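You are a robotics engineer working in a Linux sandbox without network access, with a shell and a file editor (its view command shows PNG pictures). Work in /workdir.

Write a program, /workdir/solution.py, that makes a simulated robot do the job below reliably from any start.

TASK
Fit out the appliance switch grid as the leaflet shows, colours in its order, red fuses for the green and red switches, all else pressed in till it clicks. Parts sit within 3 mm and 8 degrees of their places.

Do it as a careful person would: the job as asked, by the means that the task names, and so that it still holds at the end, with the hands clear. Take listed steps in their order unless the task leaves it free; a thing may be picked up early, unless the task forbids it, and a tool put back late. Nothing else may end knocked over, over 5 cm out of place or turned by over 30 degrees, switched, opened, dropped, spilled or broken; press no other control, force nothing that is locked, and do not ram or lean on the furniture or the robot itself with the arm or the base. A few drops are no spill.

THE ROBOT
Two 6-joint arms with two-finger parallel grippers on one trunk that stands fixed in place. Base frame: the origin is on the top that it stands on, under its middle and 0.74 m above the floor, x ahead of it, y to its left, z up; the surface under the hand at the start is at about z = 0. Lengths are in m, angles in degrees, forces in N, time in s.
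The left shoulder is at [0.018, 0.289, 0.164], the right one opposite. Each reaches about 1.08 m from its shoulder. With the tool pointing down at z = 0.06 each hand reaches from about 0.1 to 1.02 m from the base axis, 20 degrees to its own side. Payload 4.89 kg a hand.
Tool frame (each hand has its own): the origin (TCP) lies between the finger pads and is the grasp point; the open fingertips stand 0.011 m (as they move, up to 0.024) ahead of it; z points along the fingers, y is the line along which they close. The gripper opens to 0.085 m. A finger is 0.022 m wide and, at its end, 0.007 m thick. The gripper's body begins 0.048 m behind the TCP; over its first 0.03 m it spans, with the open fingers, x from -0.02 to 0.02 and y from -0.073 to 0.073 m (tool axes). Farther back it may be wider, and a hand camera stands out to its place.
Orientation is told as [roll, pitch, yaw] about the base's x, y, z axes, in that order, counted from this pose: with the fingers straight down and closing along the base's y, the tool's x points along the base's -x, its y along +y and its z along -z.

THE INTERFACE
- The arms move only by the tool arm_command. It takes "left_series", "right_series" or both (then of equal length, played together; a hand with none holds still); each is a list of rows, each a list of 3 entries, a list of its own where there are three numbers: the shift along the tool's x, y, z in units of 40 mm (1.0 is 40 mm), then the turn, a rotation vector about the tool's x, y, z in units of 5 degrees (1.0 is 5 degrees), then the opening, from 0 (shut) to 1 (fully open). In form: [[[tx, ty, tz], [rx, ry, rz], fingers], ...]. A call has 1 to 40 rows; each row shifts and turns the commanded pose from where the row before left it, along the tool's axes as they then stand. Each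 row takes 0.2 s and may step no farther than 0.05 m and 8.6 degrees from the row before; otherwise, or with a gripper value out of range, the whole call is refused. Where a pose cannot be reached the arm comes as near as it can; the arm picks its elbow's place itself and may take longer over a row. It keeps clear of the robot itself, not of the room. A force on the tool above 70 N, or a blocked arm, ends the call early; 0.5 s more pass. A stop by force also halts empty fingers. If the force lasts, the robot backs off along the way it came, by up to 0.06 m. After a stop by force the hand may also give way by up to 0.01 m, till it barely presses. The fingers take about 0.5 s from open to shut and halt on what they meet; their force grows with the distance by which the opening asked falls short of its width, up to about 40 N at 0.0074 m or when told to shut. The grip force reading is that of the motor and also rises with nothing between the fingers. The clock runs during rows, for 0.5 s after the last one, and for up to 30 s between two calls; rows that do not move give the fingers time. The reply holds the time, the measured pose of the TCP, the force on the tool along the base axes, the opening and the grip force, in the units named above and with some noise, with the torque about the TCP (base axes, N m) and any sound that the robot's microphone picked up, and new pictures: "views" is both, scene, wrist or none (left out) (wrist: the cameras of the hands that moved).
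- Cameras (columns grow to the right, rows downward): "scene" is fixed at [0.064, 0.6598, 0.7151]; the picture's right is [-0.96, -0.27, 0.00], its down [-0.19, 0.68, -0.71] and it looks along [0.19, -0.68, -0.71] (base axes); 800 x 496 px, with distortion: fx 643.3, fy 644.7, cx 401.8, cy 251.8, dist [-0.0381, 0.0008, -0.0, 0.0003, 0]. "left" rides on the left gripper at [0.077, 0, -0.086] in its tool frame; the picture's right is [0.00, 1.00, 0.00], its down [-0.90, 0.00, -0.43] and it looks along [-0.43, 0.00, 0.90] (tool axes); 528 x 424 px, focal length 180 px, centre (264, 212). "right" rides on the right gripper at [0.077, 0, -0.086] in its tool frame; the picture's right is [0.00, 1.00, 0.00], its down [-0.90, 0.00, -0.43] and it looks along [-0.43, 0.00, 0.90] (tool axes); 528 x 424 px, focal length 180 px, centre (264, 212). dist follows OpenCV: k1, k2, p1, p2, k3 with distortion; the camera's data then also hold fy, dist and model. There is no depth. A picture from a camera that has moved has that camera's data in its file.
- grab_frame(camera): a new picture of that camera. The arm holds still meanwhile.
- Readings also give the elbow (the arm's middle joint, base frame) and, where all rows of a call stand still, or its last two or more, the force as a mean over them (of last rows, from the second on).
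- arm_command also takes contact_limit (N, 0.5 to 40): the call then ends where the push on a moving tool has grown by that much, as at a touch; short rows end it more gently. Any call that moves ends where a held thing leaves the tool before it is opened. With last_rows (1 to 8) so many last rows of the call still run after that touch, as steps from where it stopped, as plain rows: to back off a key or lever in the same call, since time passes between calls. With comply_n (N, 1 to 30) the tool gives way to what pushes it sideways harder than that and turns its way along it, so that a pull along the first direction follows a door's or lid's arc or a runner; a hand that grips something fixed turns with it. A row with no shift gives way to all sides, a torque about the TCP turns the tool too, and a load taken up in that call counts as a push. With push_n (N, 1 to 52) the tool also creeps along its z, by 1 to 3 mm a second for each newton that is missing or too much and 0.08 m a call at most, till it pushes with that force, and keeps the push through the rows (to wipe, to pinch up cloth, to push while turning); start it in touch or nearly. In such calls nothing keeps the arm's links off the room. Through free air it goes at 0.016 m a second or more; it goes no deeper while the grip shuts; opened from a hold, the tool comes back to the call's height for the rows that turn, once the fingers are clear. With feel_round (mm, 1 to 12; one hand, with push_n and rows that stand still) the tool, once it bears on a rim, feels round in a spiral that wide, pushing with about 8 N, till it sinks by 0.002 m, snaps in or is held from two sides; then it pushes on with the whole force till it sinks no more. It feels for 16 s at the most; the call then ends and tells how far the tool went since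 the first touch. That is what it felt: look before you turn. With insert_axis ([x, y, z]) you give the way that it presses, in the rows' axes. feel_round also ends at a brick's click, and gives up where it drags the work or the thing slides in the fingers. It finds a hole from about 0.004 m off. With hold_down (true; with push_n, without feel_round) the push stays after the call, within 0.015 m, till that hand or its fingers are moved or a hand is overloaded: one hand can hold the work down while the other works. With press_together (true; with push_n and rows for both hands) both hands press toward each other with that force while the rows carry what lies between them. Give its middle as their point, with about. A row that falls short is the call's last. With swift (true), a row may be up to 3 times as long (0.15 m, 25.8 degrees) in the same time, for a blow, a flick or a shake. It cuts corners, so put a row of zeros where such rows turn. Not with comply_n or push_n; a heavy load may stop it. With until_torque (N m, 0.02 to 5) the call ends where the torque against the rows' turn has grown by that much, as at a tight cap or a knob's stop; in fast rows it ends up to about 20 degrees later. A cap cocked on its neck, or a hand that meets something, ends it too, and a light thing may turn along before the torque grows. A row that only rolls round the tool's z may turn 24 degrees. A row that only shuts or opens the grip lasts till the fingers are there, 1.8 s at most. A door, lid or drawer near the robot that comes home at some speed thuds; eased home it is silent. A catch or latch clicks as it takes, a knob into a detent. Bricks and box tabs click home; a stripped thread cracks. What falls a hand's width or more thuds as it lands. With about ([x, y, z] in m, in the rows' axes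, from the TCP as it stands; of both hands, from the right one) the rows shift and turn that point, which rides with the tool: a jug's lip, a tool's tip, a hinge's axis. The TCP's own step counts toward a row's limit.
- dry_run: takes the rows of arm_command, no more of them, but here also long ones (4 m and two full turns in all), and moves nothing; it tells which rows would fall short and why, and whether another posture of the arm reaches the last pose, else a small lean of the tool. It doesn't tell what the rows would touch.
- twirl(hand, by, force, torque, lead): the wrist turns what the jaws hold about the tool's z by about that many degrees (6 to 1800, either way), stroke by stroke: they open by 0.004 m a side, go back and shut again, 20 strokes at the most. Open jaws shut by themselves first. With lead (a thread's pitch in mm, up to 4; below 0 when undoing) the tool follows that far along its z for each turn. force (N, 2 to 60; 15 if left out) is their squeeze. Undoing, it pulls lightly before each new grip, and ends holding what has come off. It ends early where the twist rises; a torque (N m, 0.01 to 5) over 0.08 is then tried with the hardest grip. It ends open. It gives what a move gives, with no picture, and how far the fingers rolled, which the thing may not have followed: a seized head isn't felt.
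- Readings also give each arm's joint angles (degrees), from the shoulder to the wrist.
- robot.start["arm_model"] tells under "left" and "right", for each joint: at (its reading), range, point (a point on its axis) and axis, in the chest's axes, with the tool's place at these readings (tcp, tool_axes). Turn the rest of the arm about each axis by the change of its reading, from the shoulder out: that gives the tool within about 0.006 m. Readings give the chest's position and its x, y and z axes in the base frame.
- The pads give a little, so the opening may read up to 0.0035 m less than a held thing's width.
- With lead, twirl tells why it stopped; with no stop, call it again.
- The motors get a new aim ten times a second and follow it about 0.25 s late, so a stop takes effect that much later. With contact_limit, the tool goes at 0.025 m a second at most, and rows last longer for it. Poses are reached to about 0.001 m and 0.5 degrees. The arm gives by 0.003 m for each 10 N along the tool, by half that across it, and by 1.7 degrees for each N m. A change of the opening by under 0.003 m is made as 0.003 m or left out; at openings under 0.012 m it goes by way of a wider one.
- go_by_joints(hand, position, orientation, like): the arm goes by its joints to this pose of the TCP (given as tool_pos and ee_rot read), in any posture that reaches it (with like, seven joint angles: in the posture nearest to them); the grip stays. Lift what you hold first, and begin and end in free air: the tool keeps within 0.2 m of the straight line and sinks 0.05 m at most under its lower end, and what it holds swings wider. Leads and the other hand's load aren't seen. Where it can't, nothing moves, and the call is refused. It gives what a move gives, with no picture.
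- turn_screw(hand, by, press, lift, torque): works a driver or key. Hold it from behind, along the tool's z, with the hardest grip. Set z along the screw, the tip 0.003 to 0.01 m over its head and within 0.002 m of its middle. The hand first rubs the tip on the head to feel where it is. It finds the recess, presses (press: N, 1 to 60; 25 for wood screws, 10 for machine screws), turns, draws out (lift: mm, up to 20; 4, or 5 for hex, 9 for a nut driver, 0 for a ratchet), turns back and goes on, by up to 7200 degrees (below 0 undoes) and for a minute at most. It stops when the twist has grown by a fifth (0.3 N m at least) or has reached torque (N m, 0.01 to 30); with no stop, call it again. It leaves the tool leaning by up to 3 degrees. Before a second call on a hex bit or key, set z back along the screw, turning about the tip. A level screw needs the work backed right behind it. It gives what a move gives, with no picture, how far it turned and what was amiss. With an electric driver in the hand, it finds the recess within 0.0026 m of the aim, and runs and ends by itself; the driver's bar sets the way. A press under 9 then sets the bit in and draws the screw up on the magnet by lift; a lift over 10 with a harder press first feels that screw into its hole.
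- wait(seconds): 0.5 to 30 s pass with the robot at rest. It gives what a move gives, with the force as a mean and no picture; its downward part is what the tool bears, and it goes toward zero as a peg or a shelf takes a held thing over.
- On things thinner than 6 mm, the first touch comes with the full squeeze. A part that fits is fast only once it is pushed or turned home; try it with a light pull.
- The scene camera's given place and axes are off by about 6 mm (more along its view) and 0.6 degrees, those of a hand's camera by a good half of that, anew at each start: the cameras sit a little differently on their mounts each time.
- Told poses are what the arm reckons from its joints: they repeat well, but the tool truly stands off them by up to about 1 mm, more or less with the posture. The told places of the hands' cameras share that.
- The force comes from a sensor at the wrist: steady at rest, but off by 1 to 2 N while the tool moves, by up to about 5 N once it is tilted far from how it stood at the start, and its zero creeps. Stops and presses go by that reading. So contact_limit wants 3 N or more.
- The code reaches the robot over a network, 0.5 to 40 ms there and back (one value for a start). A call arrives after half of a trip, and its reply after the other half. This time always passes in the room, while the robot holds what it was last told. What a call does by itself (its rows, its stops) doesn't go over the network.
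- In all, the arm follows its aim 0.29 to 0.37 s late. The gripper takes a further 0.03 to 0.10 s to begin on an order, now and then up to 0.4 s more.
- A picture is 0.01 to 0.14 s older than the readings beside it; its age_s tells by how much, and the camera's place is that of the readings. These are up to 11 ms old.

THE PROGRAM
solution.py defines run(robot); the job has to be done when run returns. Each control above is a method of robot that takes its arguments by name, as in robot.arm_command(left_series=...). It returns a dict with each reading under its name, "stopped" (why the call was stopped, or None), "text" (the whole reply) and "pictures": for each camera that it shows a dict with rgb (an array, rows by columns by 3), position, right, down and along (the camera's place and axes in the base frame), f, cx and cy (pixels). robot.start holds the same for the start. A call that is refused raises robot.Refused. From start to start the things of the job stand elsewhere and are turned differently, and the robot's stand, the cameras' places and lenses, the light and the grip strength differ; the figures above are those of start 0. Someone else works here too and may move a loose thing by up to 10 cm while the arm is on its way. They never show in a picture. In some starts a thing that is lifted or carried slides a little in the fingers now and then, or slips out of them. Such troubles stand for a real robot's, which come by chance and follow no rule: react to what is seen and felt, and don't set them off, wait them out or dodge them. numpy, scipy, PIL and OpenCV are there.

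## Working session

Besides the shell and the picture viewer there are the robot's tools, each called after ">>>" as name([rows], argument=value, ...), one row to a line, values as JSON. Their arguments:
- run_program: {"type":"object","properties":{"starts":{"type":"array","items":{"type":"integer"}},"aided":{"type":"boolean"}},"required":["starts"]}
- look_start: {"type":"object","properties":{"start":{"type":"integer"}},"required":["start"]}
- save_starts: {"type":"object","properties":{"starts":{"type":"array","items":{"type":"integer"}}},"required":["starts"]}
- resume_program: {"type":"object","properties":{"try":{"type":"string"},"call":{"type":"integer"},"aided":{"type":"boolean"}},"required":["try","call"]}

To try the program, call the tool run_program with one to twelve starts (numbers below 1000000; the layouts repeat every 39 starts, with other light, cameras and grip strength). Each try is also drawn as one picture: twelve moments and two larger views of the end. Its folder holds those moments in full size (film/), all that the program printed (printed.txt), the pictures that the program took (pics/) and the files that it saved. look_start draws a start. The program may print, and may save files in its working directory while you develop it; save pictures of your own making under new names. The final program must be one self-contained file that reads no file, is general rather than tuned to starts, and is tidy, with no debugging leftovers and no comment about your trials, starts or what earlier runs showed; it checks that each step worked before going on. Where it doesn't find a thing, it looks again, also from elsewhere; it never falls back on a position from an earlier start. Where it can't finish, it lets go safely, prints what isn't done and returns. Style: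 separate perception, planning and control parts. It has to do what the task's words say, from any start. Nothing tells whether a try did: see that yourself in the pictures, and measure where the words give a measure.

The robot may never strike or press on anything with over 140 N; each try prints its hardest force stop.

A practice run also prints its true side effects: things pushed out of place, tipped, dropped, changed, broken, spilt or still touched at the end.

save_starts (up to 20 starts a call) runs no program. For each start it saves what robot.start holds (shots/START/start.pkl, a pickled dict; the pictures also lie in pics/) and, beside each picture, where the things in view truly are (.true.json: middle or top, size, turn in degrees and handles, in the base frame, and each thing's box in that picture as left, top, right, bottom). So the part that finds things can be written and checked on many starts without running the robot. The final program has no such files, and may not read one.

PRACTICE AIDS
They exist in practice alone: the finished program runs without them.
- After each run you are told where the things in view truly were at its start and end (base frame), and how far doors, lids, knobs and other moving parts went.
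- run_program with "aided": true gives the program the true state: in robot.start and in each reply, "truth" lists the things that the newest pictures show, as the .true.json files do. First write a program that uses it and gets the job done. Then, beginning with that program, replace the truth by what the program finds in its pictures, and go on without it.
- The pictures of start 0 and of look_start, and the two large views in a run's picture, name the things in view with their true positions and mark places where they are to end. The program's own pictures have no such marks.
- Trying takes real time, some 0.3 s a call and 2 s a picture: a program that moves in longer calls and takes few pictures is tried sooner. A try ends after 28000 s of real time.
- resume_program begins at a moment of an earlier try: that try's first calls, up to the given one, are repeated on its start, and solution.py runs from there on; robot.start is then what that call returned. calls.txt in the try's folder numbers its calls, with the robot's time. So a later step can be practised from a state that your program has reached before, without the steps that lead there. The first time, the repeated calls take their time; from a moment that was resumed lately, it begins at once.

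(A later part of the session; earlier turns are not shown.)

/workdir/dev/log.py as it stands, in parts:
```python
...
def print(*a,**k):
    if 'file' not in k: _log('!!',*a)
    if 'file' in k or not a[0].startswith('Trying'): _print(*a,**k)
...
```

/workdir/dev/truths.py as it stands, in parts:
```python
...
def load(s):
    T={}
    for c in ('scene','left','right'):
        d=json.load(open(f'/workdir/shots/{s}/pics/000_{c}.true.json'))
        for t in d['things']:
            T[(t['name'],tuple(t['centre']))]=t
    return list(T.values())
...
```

>>> run_program(starts=[501,502,503,504,505,506])

```text
start 501: the program ran to its end; ended at 1104 s after 571 calls; force stops 0; side effects: none; picture: runs/042_start501/film.png
truly, at the start (base frame, m): brown fuse middle [0.24, -0.157, 0.025], turned -90.0 degrees; red fuse middle [0.24, -0.115, 0.025], turned -90.0 degrees; brown fuse middle [0.24, -0.199, 0.025], turned -90.0 degrees; red fuse middle [0.24, -0.241, 0.025], turned -90.0 degrees; blue fridge switch middle [0.332, 0.233, 0.025], turned -139.0 degrees; fuse holder middle [0.18, 0.151, 0.018], turned -163.0 degrees; fuse cap middle [0.18, 0.059, 0.009], turned 174.0 degrees; green hood switch middle [0.486, 0.069, 0.013], turned -165.0 degrees; fuse holder middle [0.481, 0.245, 0.016], turned 6.0 degrees; fuse cap middle [0.285, -0.146, 0.021], turned 110.0 degrees; yellow washer switch middle [0.253, 0.312, 0.02], turned 84.0 degrees; fuse holder middle [0.171, 0.238, 0.012], turned -28.0 degrees; fuse cap middle [0.276, -0.204, 0.021], turned -70.0 degrees; red hob switch middle [0.255, 0.169, 0.025], turned -51.0 degrees; fuse holder middle [0.184, 0.308, 0.017], turned 161.0 degrees; fuse cap middle [0.315, -0.253, 0.021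], turned -90.0 degrees
truly, at the end (base frame, m): blue fridge switch middle [0.243, 0.052, 0.046], turned -90.0 degrees; fuse holder middle [0.339, 0.023, 0.043], turned -90.0 degrees; fuse cap middle [0.339, -0.033, 0.071], turned -103.0 degrees; green hood switch middle [0.243, 0.024, 0.046], turned 90.0 degrees; fuse holder middle [0.339, 0.051, 0.043], turned 90.0 degrees; fuse cap middle [0.339, 0.051, 0.071], turned 71.0 degrees; yellow washer switch middle [0.243, -0.004, 0.046], turned 90.0 degrees; fuse holder middle [0.339, -0.033, 0.043], turned -90.0 degrees; fuse cap middle [0.339, 0.023, 0.071], turned -160.0 degrees; red hob switch middle [0.243, -0.032, 0.046], turned 90.0 degrees; fuse holder middle [0.339, -0.005, 0.043], turned -90.0 degrees; fuse cap middle [0.339, -0.005, 0.071], turned -7.0 degrees; cover plate middle [0.339, 0.009, 0.056], turned -90.0 degrees; cover plate middle [0.243, 0.01, 0.056], turned -90.0 degrees; name strip middle [0.291, 0.01, 0.056], turned -90.0 degrees
All is fitted.

start 502: the program ran to its end; ended at 1165 s after 616 calls; force stops 0; side effects: none; picture: runs/042_start502/film.png
truly, at the start (base frame, m): blue fridge switch middle [0.298, 0.168, 0.025], turned -87.0 degrees; fuse holder middle [0.136, -0.097, 0.02], turned -160.0 degrees; fuse cap middle [0.121, 0.043, 0.009], turned -15.0 degrees; green hood switch middle [0.096, 0.182, 0.013], turned 180.0 degrees; fuse holder middle [0.277, 0.264, 0.024], turned -24.0 degrees; fuse cap middle [0.128, 0.122, 0.009], turned 1.0 degrees; fuse holder middle [0.352, 0.003, 0.024], turned -167.0 degrees; fuse cap middle [0.114, -0.167, 0.009], turned -4.0 degrees; red hob switch middle [0.218, 0.19, 0.025], turned -111.0 degrees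; fuse holder middle [0.275, 0.323, 0.031], turned -90.0 degrees; fuse cap middle [0.251, -0.141, 0.021], turned -147.0 degrees; cover plate middle [0.36, 0.26, 0.024], turned -90.0 degrees; cover plate middle [0.36, -0.14, 0.024], turned -90.0 degrees; name strip middle [0.128, 0.283, 0.007], turned 85.0 degrees; folded blue t-shirt middle [0.341, -0.397, 0.029], turned -89.0 degrees; blue work t-shirt middle [0.328, 0.529, 0.054], its own corners (two of the hem, then the upper outer ends) [[0.417, 0.5, 0.002], [0.368, 0.518, 0.001], [0.431, 0.59, 0.016], [0.401, 0.572, 0.005]], the middle of its top edge [0.298, 0.534, 0.098], 10% lying open
truly, at the end (base frame, m): blue fridge switch middle [0.193, 0.101, 0.046], turned -90.0 degrees; fuse holder middle [0.289, 0.045, 0.043], turned -90.0 degrees; fuse cap middle [0.289, 0.045, 0.071], turned -90.0 degrees; green hood switch middle [0.193, 0.073, 0.046], turned -90.0 degrees; fuse holder middle [0.289, 0.073, 0.043], turned 90.0 degrees; fuse cap middle [0.289, 0.073, 0.071], turned 75.0 degrees; yellow washer switch middle [0.193, 0.045, 0.046], turned -90.0 degrees; fuse holder middle [0.289, 0.017, 0.043], turned -90.0 degrees; fuse cap middle [0.289, 0.017, 0.071], turned -68.0 degrees; red hob switch middle [0.193, 0.017, 0.046], turned -90.0 degrees; fuse holder middle [0.289, 0.101, 0.043], turned -90.0 degrees; fuse cap middle [0.289, 0.101, 0.071], turned 176.0 degrees; cover plate middle [0.289, 0.059, 0.056], turned -90.0 degrees; cover plate middle [0.193, 0.059, 0.056], turned -90.0 degrees; name strip middle [0.241, 0.059, 0.056], turned -90.0 degrees
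Trying again: the fingers did not get the fuse holder
Trying again: stopped in row 9 (left hand): the held thing left the tool; the commanded pose is now the measured one
All is fitted.

start 503: the program ran to its end; ended at 1238 s after 652 calls; force stops 0; side effects: none; picture: runs/042_start503/film.png
truly, at the start (base frame, m): brown fuse middle [0.24, -0.207, 0.025], turned -90.0 degrees; red fuse middle [0.24, -0.165, 0.025], turned -90.0 degrees; brown fuse middle [0.24, -0.249, 0.025], turned -90.0 degrees; red fuse middle [0.24, -0.291, 0.025], turned -90.0 degrees; fuse holder middle [0.483, 0.153, 0.017], turned 25.0 degrees; fuse cap middle [0.177, -0.155, 0.009], turned 37.0 degrees; green hood switch middle [0.317, -0.178, 0.025], turned 172.0 degrees; fuse holder middle [0.474, 0.094, 0.019], turned 8.0 degrees; fuse cap middle [0.453, -0.054, 0.021], turned -48.0 degrees; yellow washer switch middle [0.245, 0.223, 0.034], turned -90.0 degrees; fuse holder middle [0.302, 0.099, 0.024], turned -167.0 degrees; fuse cap middle [0.189, -0.257, 0.008], turned -94.0 degrees; red hob switch middle [0.454, -0.004, 0.025], turned -50.0 degrees; fuse holder middle [0.339, 0.24, 0.024], turned 61.0 degrees; fuse cap middle [0.271, -0.277, 0.021], turned -142.0 degrees; cover plate middle [0.41, 0.16, 0.024], turned -90.0 degrees
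truly, at the end (base frame, m): blue fridge switch middle [0.243, 0.001, 0.046], turned -90.0 degrees; fuse holder middle [0.339, -0.027, 0.043], turned 90.0 degrees; fuse cap middle [0.339, -0.027, 0.071], turned -37.0 degrees; green hood switch middle [0.243, -0.027, 0.046], turned 90.0 degrees; fuse holder middle [0.339, -0.083, 0.043], turned 90.0 degrees; fuse cap middle [0.339, 0.001, 0.071], turned 10.0 degrees; yellow washer switch middle [0.243, -0.055, 0.046], turned -90.0 degrees; fuse holder middle [0.339, 0.001, 0.043], turned -90.0 degrees; fuse cap middle [0.339, -0.083, 0.071], turned 173.0 degrees; red hob switch middle [0.243, -0.083, 0.046], turned 90.0 degrees; fuse holder middle [0.339, -0.055, 0.043], turned 90.0 degrees; fuse cap middle [0.339, -0.055, 0.071], turned 130.0 degrees; cover plate middle [0.243, -0.041, 0.056], turned -90.0 degrees; cover plate middle [0.339, -0.041, 0.056], turned -90.0 degrees; name strip middle [0.291, -0.041, 0.056], turned -90.0 degrees
Trying again: the other hand cannot take the fuse cap
Trying again: the other hand cannot take the fuse cap
All is fitted.

start 504: the program ran to its end; ended at 1288 s after 654 calls; force stops 0; side effects: none; picture: runs/042_start504/film.png
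truly, at the start (base frame, m): blue fridge switch middle [0.195, 0.277, 0.034], turned -90.0 degrees; fuse holder middle [0.126, 0.002, 0.012], turned 7.0 degrees; fuse cap middle [0.291, -0.11, 0.021], turned 151.0 degrees; green hood switch middle [0.137, 0.179, 0.02], turned -180.0 degrees; fuse holder middle [0.303, 0.272, 0.024], turned 7.0 degrees; fuse cap middle [0.193, 0.175, 0.021], turned 49.0 degrees; fuse holder middle [0.132, 0.253, 0.017], turned -179.0 degrees; fuse cap middle [0.409, -0.154, 0.021], turned 178.0 degrees; red hob switch middle [0.265, 0.18, 0.025], turned -173.0 degrees; fuse holder middle [0.289, 0.34, 0.024], turned -93.0 degrees; fuse cap middle [0.139, -0.194, 0.008], turned 91.0 degrees; cover plate middle [0.36, 0.26, 0.024], turned -90.0 degrees; cover plate middle [0.36, -0.14, 0.024], turned -90.0 degrees; name strip middle [0.383, 0.125, 0.019], turned 135.0 degrees; switch grid leaflet middle [0.576, 0.021, 0.133], turned -88.0 degrees; blue work t-shirt middle [0.328, 0.529, 0.054], its own corners (two of the hem, then the upper outer ends) [[0.417, 0.5, 0.002], [0.368, 0.518, 0.001], [0.431, 0.59, 0.016], [0.401, 0.572, 0.005]], the middle of its top edge [0.298, 0.534, 0.098], 10% lying open
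truly, at the end (base frame, m): blue fridge switch middle [0.193, 0.102, 0.046], turned -90.0 degrees; fuse holder middle [0.289, 0.018, 0.043], turned 90.0 degrees; fuse cap middle [0.289, 0.074, 0.071], turned 114.0 degrees; green hood switch middle [0.193, 0.074, 0.046], turned -90.0 degrees; fuse holder middle [0.289, 0.102, 0.043], turned 90.0 degrees; fuse cap middle [0.289, 0.046, 0.071], turned 74.0 degrees; yellow washer switch middle [0.193, 0.046, 0.046], turned -90.0 degrees; fuse holder middle [0.289, 0.046, 0.043], turned -90.0 degrees; fuse cap middle [0.289, 0.102, 0.071], turned -117.0 degrees; red hob switch middle [0.193, 0.018, 0.046], turned -90.0 degrees; fuse holder middle [0.289, 0.074, 0.043], turned -90.0 degrees; fuse cap middle [0.289, 0.018, 0.071], turned -34.0 degrees; cover plate middle [0.193, 0.06, 0.056], turned -90.0 degrees; cover plate middle [0.289, 0.06, 0.056], turned -90.0 degrees; name strip middle [0.241, 0.06, 0.056], turned -90.0 degrees
Trying again: the other hand cannot take the yellow switch
Trying again: the other hand cannot take the fuse cap
All is fitted.

start 505: the program ran to its end; ended at 1181 s after 614 calls; force stops 0; side effects: none; picture: runs/042_start505/film.png
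truly, at the start (base frame, m): brown fuse middle [0.24, -0.207, 0.025], turned -90.0 degrees; red fuse middle [0.24, -0.165, 0.025], turned -90.0 degrees; brown fuse middle [0.24, -0.249, 0.025], turned -90.0 degrees; red fuse middle [0.24, -0.291, 0.025], turned -90.0 degrees; blue fridge switch middle [0.245, 0.177, 0.034], turned -90.0 degrees; fuse holder middle [0.165, 0.125, 0.012], turned -2.0 degrees; fuse cap middle [0.496, -0.181, 0.009], turned 60.0 degrees; green hood switch middle [0.253, 0.12, 0.025], turned -1.0 degrees; fuse holder middle [0.311, 0.117, 0.024], turned 1.0 degrees; fuse cap middle [0.179, -0.048, 0.009], turned -75.0 degrees; yellow washer switch middle [0.245, 0.223, 0.034], turned -90.0 degrees; fuse holder middle [0.164, 0.028, 0.012], turned 153.0 degrees; fuse cap middle [0.349, -0.259, 0.021], turned -40.0 degrees; red hob switch middle [0.147, -0.202, 0.013], turned -179.0 degrees; fuse holder middle [0.325, 0.223, 0.031], turned -90.0 degrees; fuse cap middle [0.273, -0.259, 0.021], turned 73.0 degrees
truly, at the end (base frame, m): blue fridge switch middle [0.242, 0.002, 0.046], turned -90.0 degrees; fuse holder middle [0.338, -0.054, 0.043], turned -90.0 degrees; fuse cap middle [0.338, -0.082, 0.071], turned -175.0 degrees; green hood switch middle [0.242, -0.026, 0.046], turned 90.0 degrees; fuse holder middle [0.338, -0.026, 0.043], turned 90.0 degrees; fuse cap middle [0.338, -0.026, 0.071], turned -156.0 degrees; yellow washer switch middle [0.242, -0.054, 0.046], turned -90.0 degrees; fuse holder middle [0.338, -0.082, 0.043], turned -90.0 degrees; fuse cap middle [0.338, 0.002, 0.071], turned 40.0 degrees; red hob switch middle [0.242, -0.082, 0.046], turned 90.0 degrees; fuse holder middle [0.338, 0.002, 0.043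], turned -90.0 degrees; fuse cap middle [0.338, -0.054, 0.071], turned -19.0 degrees; cover plate middle [0.242, -0.04, 0.056], turned -90.0 degrees; cover plate middle [0.338, -0.04, 0.056], turned 90.0 degrees; name strip middle [0.29, -0.04, 0.056], turned -90.0 degrees
Trying again: the cover plate is not where it was
Trying again: the fingers did not get the name strip
All is fitted.

start 506: the program ran to its end; ended at 1102 s after 566 calls; force stops 0; side effects: none; picture: runs/042_start506/film.png
truly, at the start (base frame, m): brown fuse middle [0.24, -0.157, 0.025], turned -90.0 degrees; red fuse middle [0.24, -0.115, 0.025], turned -90.0 degrees; brown fuse middle [0.24, -0.199, 0.025], turned -90.0 degrees; red fuse middle [0.24, -0.241, 0.025], turned -90.0 degrees; blue fridge switch middle [0.322, 0.234, 0.025], turned -104.0 degrees; fuse holder middle [0.17, 0.097, 0.012], turned 148.0 degrees; fuse cap middle [0.292, -0.089, 0.021], turned 178.0 degrees; green hood switch middle [0.182, 0.159, 0.019], turned -176.0 degrees; fuse holder middle [0.187, 0.216, 0.02], turned -173.0 degrees; fuse cap middle [0.177, 0.032, 0.009], turned -45.0 degrees; yellow washer switch middle [0.278, 0.297, 0.025], turned -153.0 degrees; fuse holder middle [0.27, 0.175, 0.024], turned -41.0 degrees; fuse cap middle [0.291, -0.209, 0.021], turned 166.0 degrees; red hob switch middle [0.484, 0.183, 0.016], turned 33.0 degrees; fuse holder middle [0.339, 0.285, 0.024], turned 177.0 degrees; fuse cap middle [0.291, -0.244, 0.021], turned -16.0 degrees
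truly, at the end (base frame, m): blue fridge switch middle [0.243, 0.052, 0.046], turned -90.0 degrees; fuse holder middle [0.339, -0.004, 0.043], turned -91.0 degrees; fuse cap middle [0.339, 0.052, 0.071], turned 179.0 degrees; green hood switch middle [0.243, 0.024, 0.046], turned -90.0 degrees; fuse holder middle [0.339, -0.032, 0.043], turned -89.0 degrees; fuse cap middle [0.339, -0.032, 0.071], turned 18.0 degrees; yellow washer switch middle [0.243, -0.004, 0.046], turned -90.0 degrees; fuse holder middle [0.339, 0.052, 0.043], turned 90.0 degrees; fuse cap middle [0.339, 0.024, 0.071], turned 131.0 degrees; red hob switch middle [0.243, -0.032, 0.046], turned 90.0 degrees; fuse holder middle [0.339, 0.024, 0.043], turned 90.0 degrees; fuse cap middle [0.339, -0.004, 0.071], turned -45.0 degrees; cover plate middle [0.339, 0.01, 0.056], turned -90.0 degrees; cover plate middle [0.243, 0.01, 0.056], turned -90.0 degrees; name strip middle [0.291, 0.01, 0.056], turned -90.0 degrees
All is fitted.
```

>>> run_program(starts=[507,509,512,514,517,519])

```text
start 507: the program ran to its end; ended at 1099 s after 557 calls; force stops 0; side effects: none; picture: runs/043_start507/film.png
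truly, at the start (base frame, m): blue fridge switch middle [0.247, 0.144, 0.025], turned -113.0 degrees; fuse holder middle [0.319, 0.125, 0.024], turned 38.0 degrees; fuse cap middle [0.487, -0.064, 0.009], turned 98.0 degrees; green hood switch middle [0.162, -0.102, 0.013], turned 58.0 degrees; fuse holder middle [0.171, -0.023, 0.012], turned 171.0 degrees; fuse cap middle [0.346, -0.2, 0.021], turned 76.0 degrees; yellow washer switch middle [0.245, 0.223, 0.034], turned -90.0 degrees; fuse holder middle [0.185, 0.157, 0.019], turned -180.0 degrees; fuse cap middle [0.308, -0.243, 0.021], turned -108.0 degrees; red hob switch middle [0.166, 0.064, 0.013], turned 124.0 degrees; fuse holder middle [0.184, 0.22, 0.019], turned -171.0 degrees; fuse cap middle [0.273, -0.232, 0.021], turned 159.0 degrees; cover plate middle [0.41, 0.16, 0.024], turned -90.0 degrees; cover plate middle [0.41, -0.24, 0.024], turned -90.0 degrees; name strip middle [0.478, 0.013, 0.007], turned 90.0 degrees; switch grid leaflet middle [0.63, -0.055, 0.133], turned -94.0 degrees
truly, at the end (base frame, m): blue fridge switch middle [0.242, -0.001, 0.046], turned -90.0 degrees; fuse holder middle [0.338, -0.001, 0.043], turned -90.0 degrees; fuse cap middle [0.338, -0.029, 0.071], turned 93.0 degrees; green hood switch middle [0.242, -0.029, 0.046], turned -90.0 degrees; fuse holder middle [0.338, -0.029, 0.043], turned -90.0 degrees; fuse cap middle [0.338, -0.001, 0.071], turned 154.0 degrees; yellow washer switch middle [0.242, -0.057, 0.046], turned -90.0 degrees; fuse holder middle [0.338, -0.057, 0.043], turned -90.0 degrees; fuse cap middle [0.338, -0.057, 0.071], turned -21.0 degrees; red hob switch middle [0.242, -0.085, 0.046], turned -90.0 degrees; fuse holder middle [0.338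, -0.085, 0.043], turned -90.0 degrees; fuse cap middle [0.338, -0.085, 0.071], turned 68.0 degrees; cover plate middle [0.242, -0.043, 0.056], turned -90.0 degrees; cover plate middle [0.338, -0.043, 0.056], turned -90.0 degrees; name strip middle [0.29, -0.043, 0.056], turned -90.0 degrees
All is fitted.

start 509: the program ran to its end; ended at 1097 s after 565 calls; force stops 0; side effects: none; picture: runs/043_start509/film.png
truly, at the start (base frame, m): brown fuse middle [0.24, -0.057, 0.025], turned -90.0 degrees; red fuse middle [0.24, -0.015, 0.025], turned -90.0 degrees; brown fuse middle [0.24, -0.099, 0.025], turned -90.0 degrees; red fuse middle [0.24, -0.141, 0.025], turned -90.0 degrees; blue fridge switch middle [0.165, 0.18, 0.013], turned -20.0 degrees; fuse holder middle [0.318, 0.219, 0.024], turned -32.0 degrees; fuse cap middle [0.219, 0.231, 0.021], turned 115.0 degrees; green hood switch middle [0.489, 0.229, 0.013], turned 136.0 degrees; fuse holder middle [0.428, 0.025, 0.024], turned -2.0 degrees; fuse cap middle [0.273, -0.014, 0.021], turned -132.0 degrees; yellow washer switch middle [0.273, 0.349, 0.025], turned -4.0 degrees; fuse holder middle [0.176, 0.274, 0.012], turned -48.0 degrees; fuse cap middle [0.269, -0.107, 0.021], turned 110.0 degrees; red hob switch middle [0.264, 0.233, 0.025], turned 177.0 degrees; fuse holder middle [0.339, 0.417, 0.018], turned 86.0 degrees; fuse cap middle [0.306, -0.115, 0.021], turned 37.0 degrees
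truly, at the end (base frame, m): blue fridge switch middle [0.242, 0.15, 0.046], turned -89.0 degrees; fuse holder middle [0.338, 0.066, 0.043], turned -90.0 degrees; fuse cap middle [0.338, 0.094, 0.071], turned 140.0 degrees; green hood switch middle [0.242, 0.122, 0.046], turned 90.0 degrees; fuse holder middle [0.338, 0.15, 0.043], turned 90.0 degrees; fuse cap middle [0.338, 0.122, 0.071], turned -46.0 degrees; yellow washer switch middle [0.242, 0.094, 0.046], turned 90.0 degrees; fuse holder middle [0.338, 0.094, 0.043], turned -90.0 degrees; fuse cap middle [0.338, 0.066, 0.071], turned 20.0 degrees; red hob switch middle [0.242, 0.066, 0.046], turned -89.0 degrees; fuse holder middle [0.338, 0.122, 0.043], turned 91.0 degrees; fuse cap middle [0.338, 0.15, 0.071], turned -8.0 degrees; cover plate middle [0.338, 0.108, 0.056], turned 90.0 degrees; cover plate middle [0.242, 0.108, 0.056], turned -89.0 degrees; name strip middle [0.29, 0.108, 0.056], turned -90.0 degrees
All is fitted.

start 512: the program ran to its end; ended at 1246 s after 650 calls; force stops 0; side effects: none; picture: runs/043_start512/film.png
truly, at the start (base frame, m): blue fridge switch middle [0.181, 0.21, 0.017], turned 169.0 degrees; fuse holder middle [0.29, 0.168, 0.024], turned 140.0 degrees; fuse cap middle [0.478, 0.161, 0.009], turned 45.0 degrees; green hood switch middle [0.225, 0.115, 0.025], turned 166.0 degrees; fuse holder middle [0.174, 0.041, 0.012], turned 6.0 degrees; fuse cap middle [0.186, -0.125, 0.009], turned -47.0 degrees; yellow washer switch middle [0.206, 0.313, 0.018], turned 89.0 degrees; fuse holder middle [0.478, 0.204, 0.017], turned -3.0 degrees; fuse cap middle [0.47, -0.244, 0.009], turned 89.0 degrees; red hob switch middle [0.343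, 0.191, 0.025], turned -2.0 degrees; fuse holder middle [0.337, 0.241, 0.024], turned -96.0 degrees; fuse cap middle [0.315, -0.253, 0.021], turned -90.0 degrees; cover plate middle [0.41, 0.21, 0.024], turned -90.0 degrees; cover plate middle [0.41, -0.19, 0.024], turned -90.0 degrees; name strip middle [0.454, 0.082, 0.019], turned -39.0 degrees; switch grid leaflet middle [0.642, 0.092, 0.133], turned -97.0 degrees
truly, at the end (base frame, m): blue fridge switch middle [0.243, 0.053, 0.046], turned 90.0 degrees; fuse holder middle [0.339, 0.025, 0.043], turned 90.0 degrees; fuse cap middle [0.339, 0.053, 0.071], turned -51.0 degrees; green hood switch middle [0.243, 0.025, 0.046], turned -90.0 degrees; fuse holder middle [0.339, -0.031, 0.043], turned -90.0 degrees; fuse cap middle [0.339, -0.003, 0.071], turned -134.0 degrees; yellow washer switch middle [0.243, -0.003, 0.046], turned -90.0 degrees; fuse holder middle [0.339, -0.003, 0.043], turned 90.0 degrees; fuse cap middle [0.339, -0.031, 0.071], turned 5.0 degrees; red hob switch middle [0.243, -0.031, 0.046], turned 90.0 degrees; fuse holder middle [0.339, 0.053, 0.043], turned -90.0 degrees; fuse cap middle [0.339, 0.025, 0.071], turned -4.0 degrees; cover plate middle [0.339, 0.011, 0.056], turned -90.0 degrees; cover plate middle [0.243, 0.011, 0.056], turned -90.0 degrees; name strip middle [0.291, 0.011, 0.056], turned -90.0 degrees
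Trying again: the fingers did not get the fuse holder
Trying again: the arm fell short
All is fitted.

start 514: the program ran to its end; ended at 1109 s after 568 calls; force stops 0; side effects: none; picture: runs/043_start514/film.png
truly, at the start (base frame, m): blue fridge switch middle [0.308, 0.151, 0.025], turned -76.0 degrees; fuse holder middle [0.162, -0.026, 0.012], turned -124.0 degrees; fuse cap middle [0.204, -0.186, 0.021], turned -168.0 degrees; green hood switch middle [0.471, 0.042, 0.02], turned 0.0 degrees; fuse holder middle [0.181, 0.102, 0.018], turned 180.0 degrees; fuse cap middle [0.405, -0.089, 0.021], turned -178.0 degrees; yellow washer switch middle [0.245, 0.223, 0.034], turned -90.0 degrees; fuse holder middle [0.478, 0.154, 0.017], turned -3.0 degrees; fuse cap middle [0.315, -0.257, 0.021], turned -90.0 degrees; red hob switch middle [0.411, 0.042, 0.025], turned -2.0 degrees; fuse holder middle [0.322, 0.263, 0.019], turned 90.0 degrees; fuse cap middle [0.344, -0.271, 0.021], turned -176.0 degrees; cover plate middle [0.41, 0.16, 0.024], turned -90.0 degrees; cover plate middle [0.41, -0.24, 0.024], turned -90.0 degrees; name strip middle [0.487, -0.143, 0.007], turned 89.0 degrees; switch grid leaflet middle [0.643, -0.085, 0.133], turned -90.0 degrees
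truly, at the end (base frame, m): blue fridge switch middle [0.243, 0.001, 0.046], turned 90.0 degrees; fuse holder middle [0.339, -0.027, 0.043], turned 90.0 degrees; fuse cap middle [0.339, -0.055, 0.071], turned 115.0 degrees; green hood switch middle [0.243, -0.027, 0.046], turned 90.0 degrees; fuse holder middle [0.339, -0.055, 0.043], turned 90.0 degrees; fuse cap middle [0.339, -0.083, 0.071], turned -145.0 degrees; yellow washer switch middle [0.243, -0.055, 0.046], turned -90.0 degrees; fuse holder middle [0.339, 0.001, 0.043], turned 90.0 degrees; fuse cap middle [0.339, -0.027, 0.071], turned -9.0 degrees; red hob switch middle [0.243, -0.083, 0.046], turned 90.0 degrees; fuse holder middle [0.339, -0.083, 0.043], turned 90.0 degrees; fuse cap middle [0.339, 0.001, 0.071], turned -96.0 degrees; cover plate middle [0.243, -0.041, 0.056], turned -90.0 degrees; cover plate middle [0.339, -0.041, 0.056], turned -90.0 degrees; name strip middle [0.291, -0.041, 0.056], turned -90.0 degrees
All is fitted.

start 517: the program ran to its end; ended at 1127 s after 563 calls; force stops 0; side effects: none; picture: runs/043_start517/film.png
truly, at the start (base frame, m): brown fuse middle [0.24, -0.157, 0.025], turned -90.0 degrees; red fuse middle [0.24, -0.115, 0.025], turned -90.0 degrees; brown fuse middle [0.24, -0.199, 0.025], turned -90.0 degrees; red fuse middle [0.24, -0.241, 0.025], turned -90.0 degrees; blue fridge switch middle [0.253, 0.125, 0.025], turned 135.0 degrees; fuse holder middle [0.329, 0.237, 0.024], turned 63.0 degrees; fuse cap middle [0.455, 0.082, 0.021], turned -97.0 degrees; green hood switch middle [0.167, 0.182, 0.013], turned 60.0 degrees; fuse holder middle [0.173, -0.009, 0.012], turned 59.0 degrees; fuse cap middle [0.188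, -0.098, 0.009], turned -33.0 degrees; yellow washer switch middle [0.219, 0.319, 0.019], turned 80.0 degrees; fuse holder middle [0.477, 0.196, 0.019], turned -10.0 degrees; fuse cap middle [0.275, -0.201, 0.021], turned -176.0 degrees; red hob switch middle [0.317, 0.119, 0.025], turned -1.0 degrees; fuse holder middle [0.332, 0.296, 0.024], turned 147.0 degrees; fuse cap middle [0.349, -0.237, 0.021], turned -137.0 degrees
truly, at the end (base frame, m): blue fridge switch middle [0.241, 0.052, 0.046], turned -91.0 degrees; fuse holder middle [0.337, 0.051, 0.043], turned 90.0 degrees; fuse cap middle [0.337, 0.051, 0.071], turned -164.0 degrees; green hood switch middle [0.241, 0.024, 0.046], turned -91.0 degrees; fuse holder middle [0.336, -0.005, 0.043], turned 89.0 degrees; fuse cap middle [0.336, -0.033, 0.071], turned -120.0 degrees; yellow washer switch middle [0.24, -0.004, 0.046], turned -91.0 degrees; fuse holder middle [0.336, -0.033, 0.043], turned 89.0 degrees; fuse cap middle [0.336, -0.005, 0.071], turned 97.0 degrees; red hob switch middle [0.24, -0.032, 0.046], turned -91.0 degrees; fuse holder middle [0.337, 0.023, 0.043], turned 89.0 degrees; fuse cap middle [0.337, 0.023, 0.071], turned -50.0 degrees; cover plate middle [0.337, 0.009, 0.056], turned -91.0 degrees; cover plate middle [0.241, 0.01, 0.056], turned -91.0 degrees; name strip middle [0.289, 0.009, 0.056], turned -91.0 degrees
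All is fitted.

start 519: the program ran to its end; ended at 1393 s after 713 calls; force stops 0; side effects: none; picture: runs/043_start519/film.png
truly, at the start (base frame, m): brown fuse middle [0.24, -0.107, 0.025], turned -90.0 degrees; red fuse middle [0.24, -0.065, 0.025], turned -90.0 degrees; brown fuse middle [0.24, -0.149, 0.025], turned -90.0 degrees; red fuse middle [0.24, -0.191, 0.025], turned -90.0 degrees; blue fridge switch middle [0.483, 0.209, 0.016], turned 14.0 degrees; fuse holder middle [0.325, 0.185, 0.031], turned -90.0 degrees; fuse cap middle [0.486, -0.083, 0.009], turned 89.0 degrees; green hood switch middle [0.216, 0.206, 0.025], turned 164.0 degrees; fuse holder middle [0.334, -0.048, 0.024], turned -61.0 degrees; fuse cap middle [0.184, 0.131, 0.009], turned 105.0 degrees; yellow washer switch middle [0.234, 0.331, 0.025], turned -17.0 degrees; fuse holder middle [0.265, 0.264, 0.024], turned -4.0 degrees; fuse cap middle [0.21, -0.177, 0.021], turned 162.0 degrees; red hob switch middle [0.168, 0.036, 0.013], turned -37.0 degrees; fuse holder middle [0.3, 0.342, 0.024], turned 91.0 degrees; fuse cap middle [0.315, -0.203, 0.021], turned -90.0 degrees
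truly, at the end (base frame, m): blue fridge switch middle [0.244, 0.101, 0.046], turned 90.0 degrees; fuse holder middle [0.34, 0.101, 0.043], turned -90.0 degrees; fuse cap middle [0.34, 0.101, 0.071], turned 154.0 degrees; green hood switch middle [0.244, 0.073, 0.046], turned -90.0 degrees; fuse holder middle [0.34, 0.073, 0.043], turned 90.0 degrees; fuse cap middle [0.34, 0.045, 0.071], turned -160.0 degrees; yellow washer switch middle [0.244, 0.045, 0.046], turned -90.0 degrees; fuse holder middle [0.34, 0.045, 0.043], turned 90.0 degrees; fuse cap middle [0.34, 0.017, 0.071], turned 73.0 degrees; red hob switch middle [0.244, 0.017, 0.046], turned 90.0 degrees; fuse holder middle [0.34, 0.017, 0.043], turned -90.0 degrees; fuse cap middle [0.34, 0.073, 0.071], turned -13.0 degrees; cover plate middle [0.34, 0.059, 0.056], turned -90.0 degrees; cover plate middle [0.244, 0.059, 0.056], turned -90.0 degrees; name strip middle [0.292, 0.059, 0.056], turned -90.0 degrees
Trying again: the fingers did not get the blue switch
Trying again: stopped in row 7 (left hand): the held thing left the tool; the commanded pose is now the measured one
Trying again: the name strip had to be drawn into the open
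Trying again: the name strip had to be drawn into the open
All is fitted.
```

```bash
cd /workdir && cat dev/fuse_cols.py && python dev/fuse_cols.py view/f042.png 501:0.291:0.01 502:0.241:0.059 503:0.291:-0.041 504:0.241:0.06 505:0.29:-0.04 506:0.291:0.01
```

```text
import cv2,numpy as np,json,glob,sys
rows=[]
for arg in sys.argv[2:]:
    run,x,y=arg.split(':'); x,y=float(x),float(y); d=glob.glob(f'runs/*_start{run}')[0] if '_' not in run else 'runs/'+run
    files=sorted(glob.glob(d+'/pics/*_left.json')+glob.glob(d+'/pics/*_right.json'),key=lambda f:int(f.split('/')[-1].split('_')[0]))
    cands=[[] for _ in range(4)]
    for f in files[len(files)//4:]:
        c=json.load(open(f)); R=np.array([c['right'],c['down'],c['along']]); p=np.array(c['position']); im=None
        for i,k in enumerate([0.042,0.014,-0.014,-0.042]):
            P=np.array([x+0.048,y+k,0.066]); L=(P-p)@R.T
            if not 0.04<L[2]<0.2 or np.linalg.norm((P-p)[:2])/np.linalg.norm(P-p)<0.3: continue
            u,v=L[:2]/L[2]*c['f']+[c['cx'],c['cy']]
            if not(20<u<508 and 20<v<400): continue
            im=cv2.imread(f[:-4]+'png') if im is None else im
            t=cv2.getRectSubPix(im,(11,11),(u,v)); w=np.log(t.astype(float)+8); red=np.sort((w[...,2]-w[...,1]).ravel())[-5]
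            dark=np.median(cv2.getRectSubPix(im,(17,17),(u,v)))<120
            if red>0.25 and dark: cands[i].append((int(f.split('/')[-1].split('_')[0]),red,cv2.getRectSubPix(im,(36,36),(u,v))))
    tiles=[]
    for c in cands:
        t=np.zeros((130,130,3),np.uint8)
        if c:
            med=np.median([r for _,r,_ in c]); n,r,t=min(c[-4:],key=lambda e:abs(e[1]-med)); t=cv2.resize(cv2.convertScaleAbs(t,alpha=1.5),(130,130),interpolation=cv2.INTER_CUBIC)
        tiles.append(t)
    print(run,[f'{np.median([r for _,r,_ in c]):.2f}x{len(c)}' if c else None for c in cands])
    row=np.hstack(tiles+[np.zeros((130,10,3),np.uint8)]); cv2.putText(row,run[-3:],(2,14),0,0.55,(0,255,255),2); rows.append(row)
while len(rows)%2: rows.append(rows[0]*0)
cv2.imwrite(sys.argv[1],np.vstack([np.hstack(rows[i:i+2]) for i in range(0,len(rows),2)]))
501 ['0.28x1', '0.90x8', '0.35x3', '1.12x11']
502 ['0.31x5', '1.13x7', '0.32x7', '1.39x7']
503 ['0.38x4', '0.91x8', '0.37x7', '1.40x18']
504 ['0.38x2', '0.73x8', '0.44x7', '1.26x14']
505 ['0.35x2', '1.12x9', '0.33x6', '1.31x11']
506 ['0.36x5', '1.28x8', '0.33x8', '1.35x9']
```

```bash
cd /workdir && md5sum solution.py && python dev/fuse_cols.py view/f043.png 501:0.291:0.01 502:0.241:0.059 503:0.291:-0.041 504:0.241:0.06 505:0.29:-0.04 506:0.291:0.01 507:0.29:-0.043 509:0.29:0.108 512:0.291:0.011 514:0.291:-0.041 517:0.289:0.009 519:0.292:0.059 041_start427:0.291:-0.039 041_start406:0.291:-0.04; for d in runs/041_* runs/042_* runs/043_*; do echo "== $d"; grep -n -i -E "thud|left the tool|crack|force above|blocked" $d/calls.txt | cut -c1-220 | head -8; done; head -5 runs/043_start519/calls.txt; ls runs/043_start519
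```

```text
d5acea845a3449aee41f301f6f02bb70  solution.py
501 ['0.28x1', '0.90x8', '0.35x3', '1.12x11']
502 ['0.31x5', '1.13x7', '0.32x7', '1.39x7']
503 ['0.38x4', '0.91x8', '0.37x7', '1.40x18']
504 ['0.38x2', '0.73x8', '0.44x7', '1.26x14']
505 ['0.35x2', '1.12x9', '0.33x6', '1.31x11']
506 ['0.36x5', '1.28x8', '0.33x8', '1.35x9']
507 ['0.32x4', '1.35x8', '0.43x7', '1.40x10']
509 ['0.35x7', '1.48x8', '0.35x9', '1.56x9']
512 ['0.36x1', '0.85x2', '0.32x2', '0.42x5']
514 ['0.35x2', '1.20x7', '0.32x6', '1.14x4']
517 ['0.29x1', '0.96x9', '0.35x7', '1.39x11']
519 ['0.35x1', '1.15x9', '0.31x6', '1.18x8']
041_start427 ['0.26x2', '1.10x6', '0.33x6', '1.39x9']
041_start406 ['0.36x6', '1.25x7', '0.36x7', '1.65x15']
== runs/041_start406
== runs/041_start427
== runs/042_start501
== runs/042_start502
== runs/042_start503
== runs/042_start504
== runs/042_start505
== runs/042_start506
== runs/043_start507
== runs/043_start509
== runs/043_start512
== runs/043_start514
== runs/043_start517
== runs/043_start519
1 1.3 s arm_command
2 3.0 s arm_command
3 3.0 s dry_run
4 7.0 s arm_command
5 7.1 s dry_run
calls.txt
film
film.png
pics
printed.txt
solution.py
```

View /workdir/runs/043_start519/film.png

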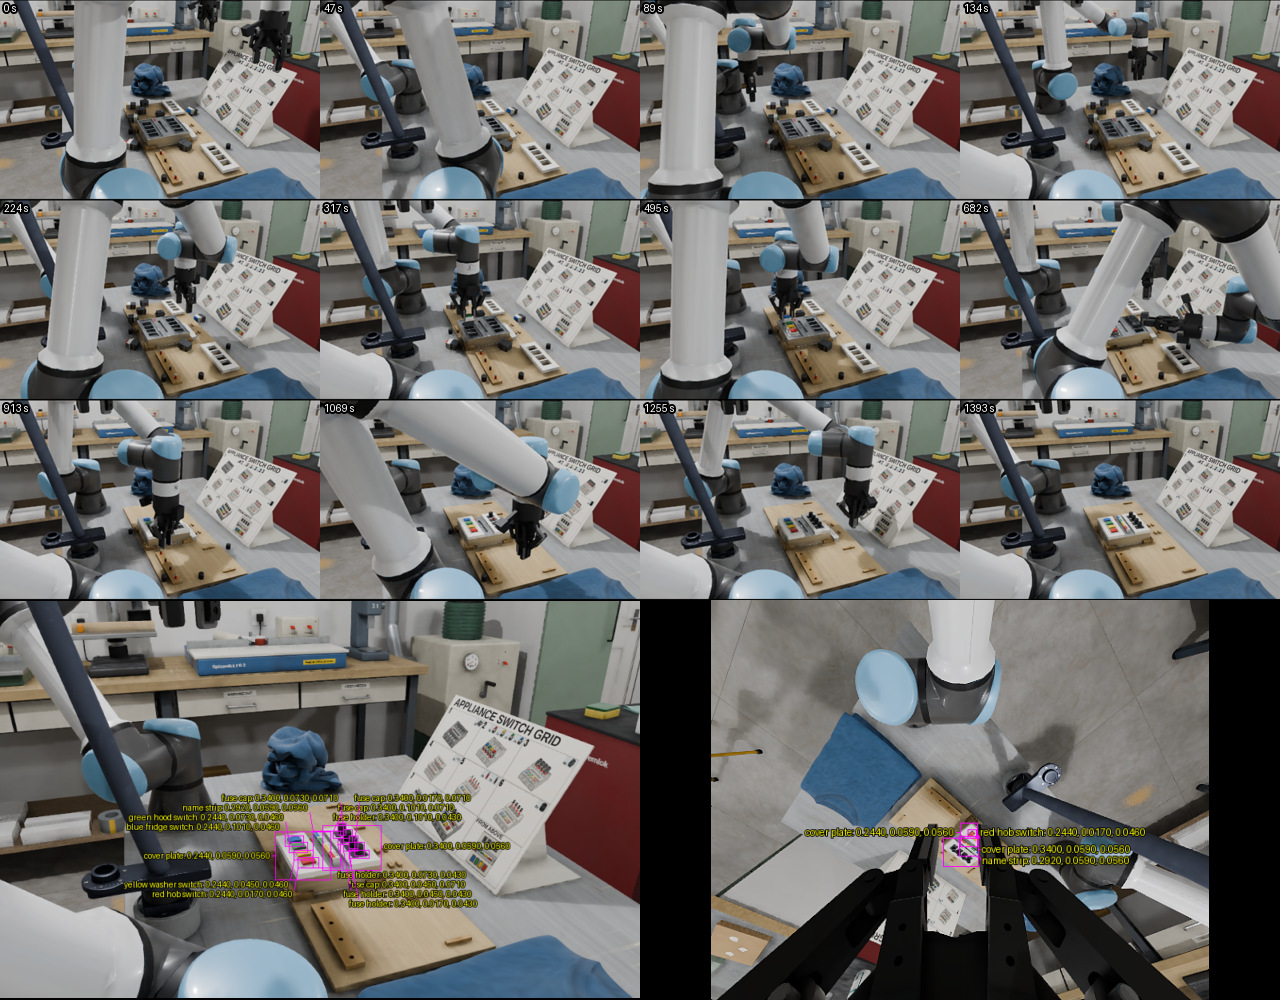

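View /workdir/view/f043.png

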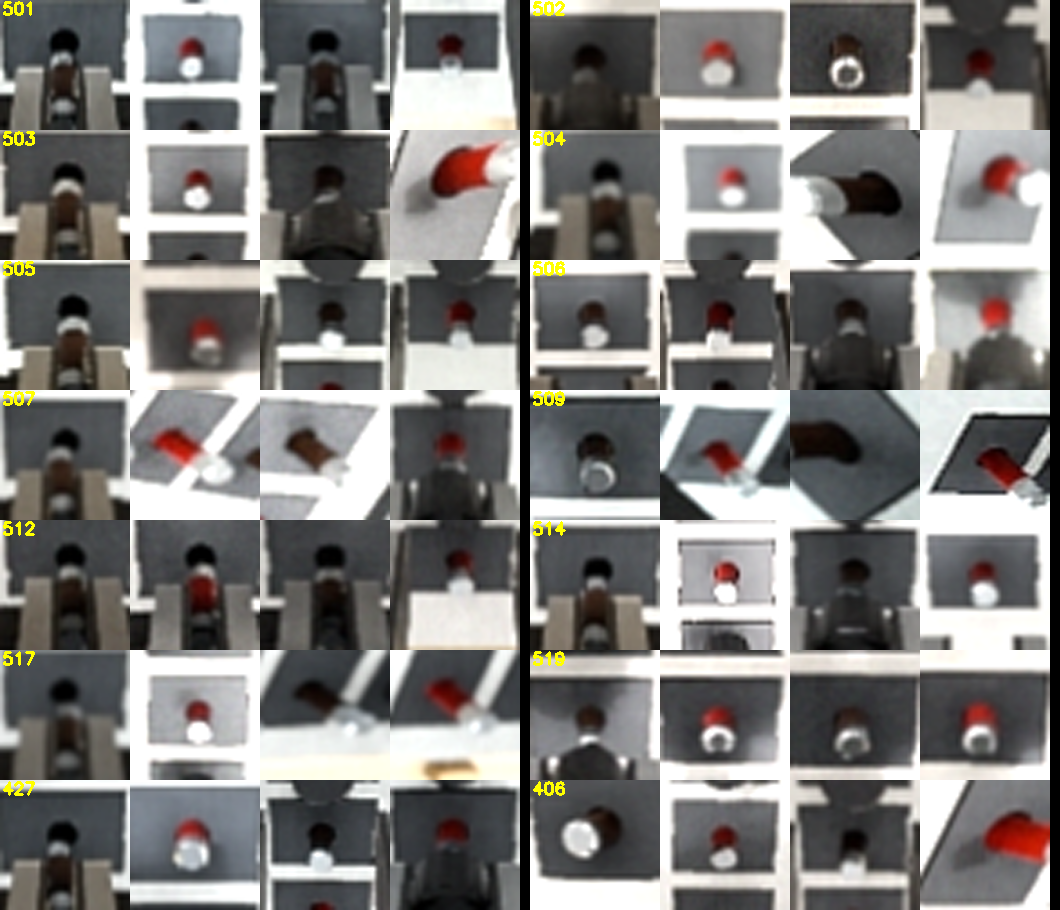

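```bash
cd /workdir && cat > dev/fuse_strip.py <<'P'
import cv2,numpy as np,json,glob,sys
d=sys.argv[1]; x,y=float(sys.argv[2]),float(sys.argv[3])
files=sorted(glob.glob(d+'/pics/*_left.json')+glob.glob(d+'/pics/*_right.json'),key=lambda f:int(f.split('/')[-1].split('_')[0]))
tiles=[]
for f in files[len(files)//2:]:
    c=json.load(open(f)); R=np.array([c['right'],c['down'],c['along']]); p=np.array(c['position'])
    uv=[]
    for k in [0.042,0.014,-0.014,-0.042]:
        L=(np.array([x+0.048,y+k,0.066])-p)@R.T
        uv.append((*(L[:2]/L[2]*c['f']+[c['cx'],c['cy']]),L[2]))
    uv=np.array(uv)
    if not(0.04<uv[:,2].min() and uv[:,2].max()<0.22 and uv[:,0].min()>5 and uv[:,0].max()<523 and uv[:,1].min()>5 and uv[:,1].max()<419): continue
    im=cv2.imread(f[:-4]+'png'); m=uv[:,:2].mean(0); s=int(np.ptp(uv[:,:2],axis=0).max()+60)
    t=cv2.resize(cv2.convertScaleAbs(cv2.getRectSubPix(im,(s,s),tuple(m)),alpha=1.4),(260,260),interpolation=cv2.INTER_CUBIC)
    for i,q in enumerate(uv[:,:2]):
        a=((q-m)*260/s+130).astype(int); cv2.putText(t,'BGYR'[i],(int(a[0])+12,int(a[1])-14),0,0.45,(0,255,0),1)
    cv2.putText(t,f.split('/')[-1][:-5],(2,14),0,0.5,(0,255,255),2); tiles.append(t)
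print(len(tiles))
if len(tiles)>30: tiles=[tiles[i] for i in np.linspace(0,len(tiles)-1,30).astype(int)]
while len(tiles)%6: tiles.append(tiles[0]*0)
cv2.imwrite(sys.argv[4],np.vstack([np.hstack(tiles[i:i+6]) for i in range(0,len(tiles),6)]))
P
python dev/fuse_strip.py runs/043_start512 0.291 0.011 view/f512.png
```

```text
55
```

View /workdir/view/f512.png

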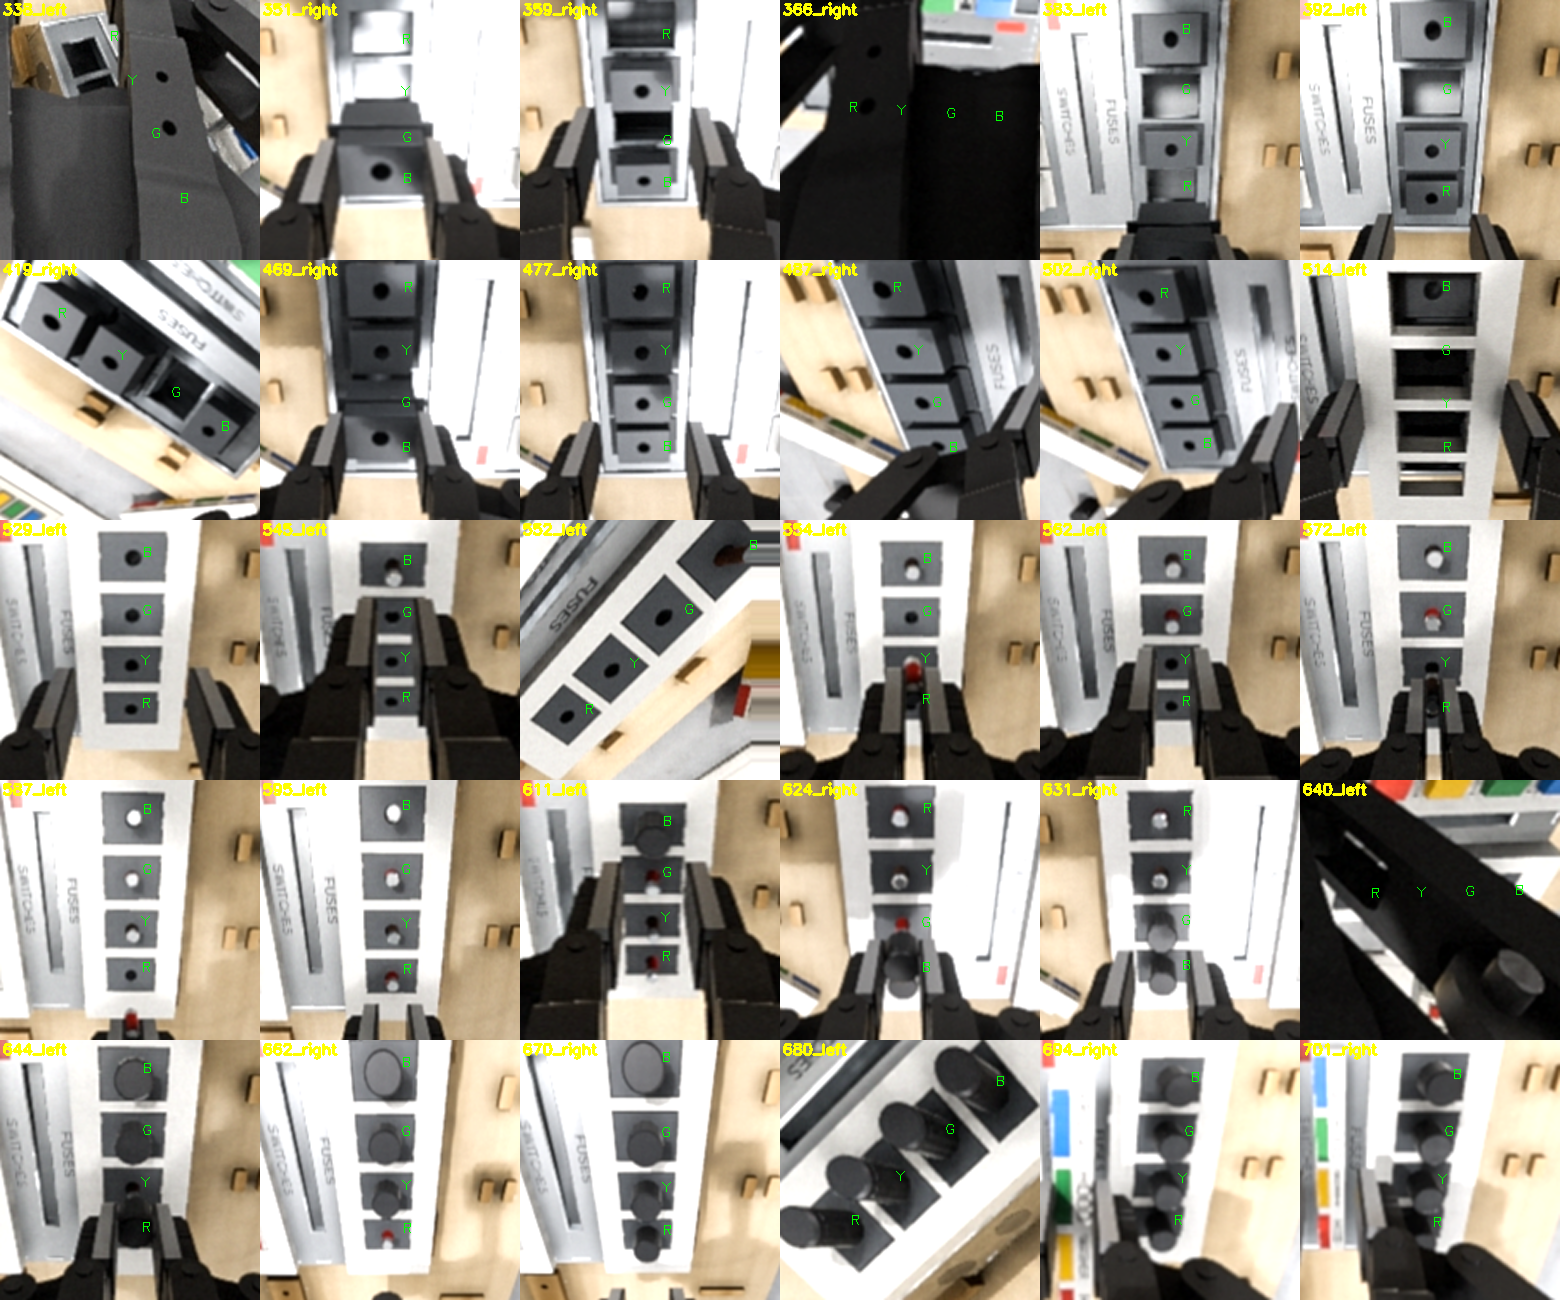

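```bash
cd /workdir && ls runs/042_start502/film && python - <<'P'
import cv2,numpy as np,glob
ds=sorted(glob.glob('runs/042_*')+glob.glob('runs/043_*'))
tiles=[]
for d in ds:
    im=cv2.imread(d+'/film.png')
    t=cv2.resize(im[400:600,960:1280],(480,300),interpolation=cv2.INTER_CUBIC)
    fs=sorted(glob.glob(d+'/film/*'))
    big=cv2.imread(fs[-1]); 
    if big is not None and big.shape[1]>=600: t=cv2.resize(big,(480,300),interpolation=cv2.INTER_AREA)
    cv2.putText(t,d[-3:],(4,290),0,0.8,(0,255,255),2); tiles.append(t)
cv2.imwrite('view/ends043.png',np.vstack([np.hstack(tiles[i:i+3]) for i in range(0,12,3)]))
P
for d in runs/041_* runs/042_* runs/043_*; do cmp -s $d/solution.py solution.py && echo "$d same"; done; grep -n -E "open\(|pickle|\.json|truth|imread|np\.load" solution.py | head; grep -n -i -E "start [0-9]|trial|earlier run|debug|TODO" solution.py | head; awk 'length>120' solution.py | wc -l
```

```text
00_0s.png
01_36s.png
02_80s.png
03_119s.png
04_209s.png
05_296s.png
06_366s.png
07_506s.png
08_706s.png
09_872s.png
10_1022s.png
11_1165s.png
runs/041_start406 same
runs/041_start427 same
runs/042_start501 same
runs/042_start502 same
runs/042_start503 same
runs/042_start504 same
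runs/042_start505 same
runs/042_start506 same
runs/043_start507 same
runs/043_start509 same
runs/043_start512 same
runs/043_start514 same
runs/043_start517 same
runs/043_start519 same
0
```

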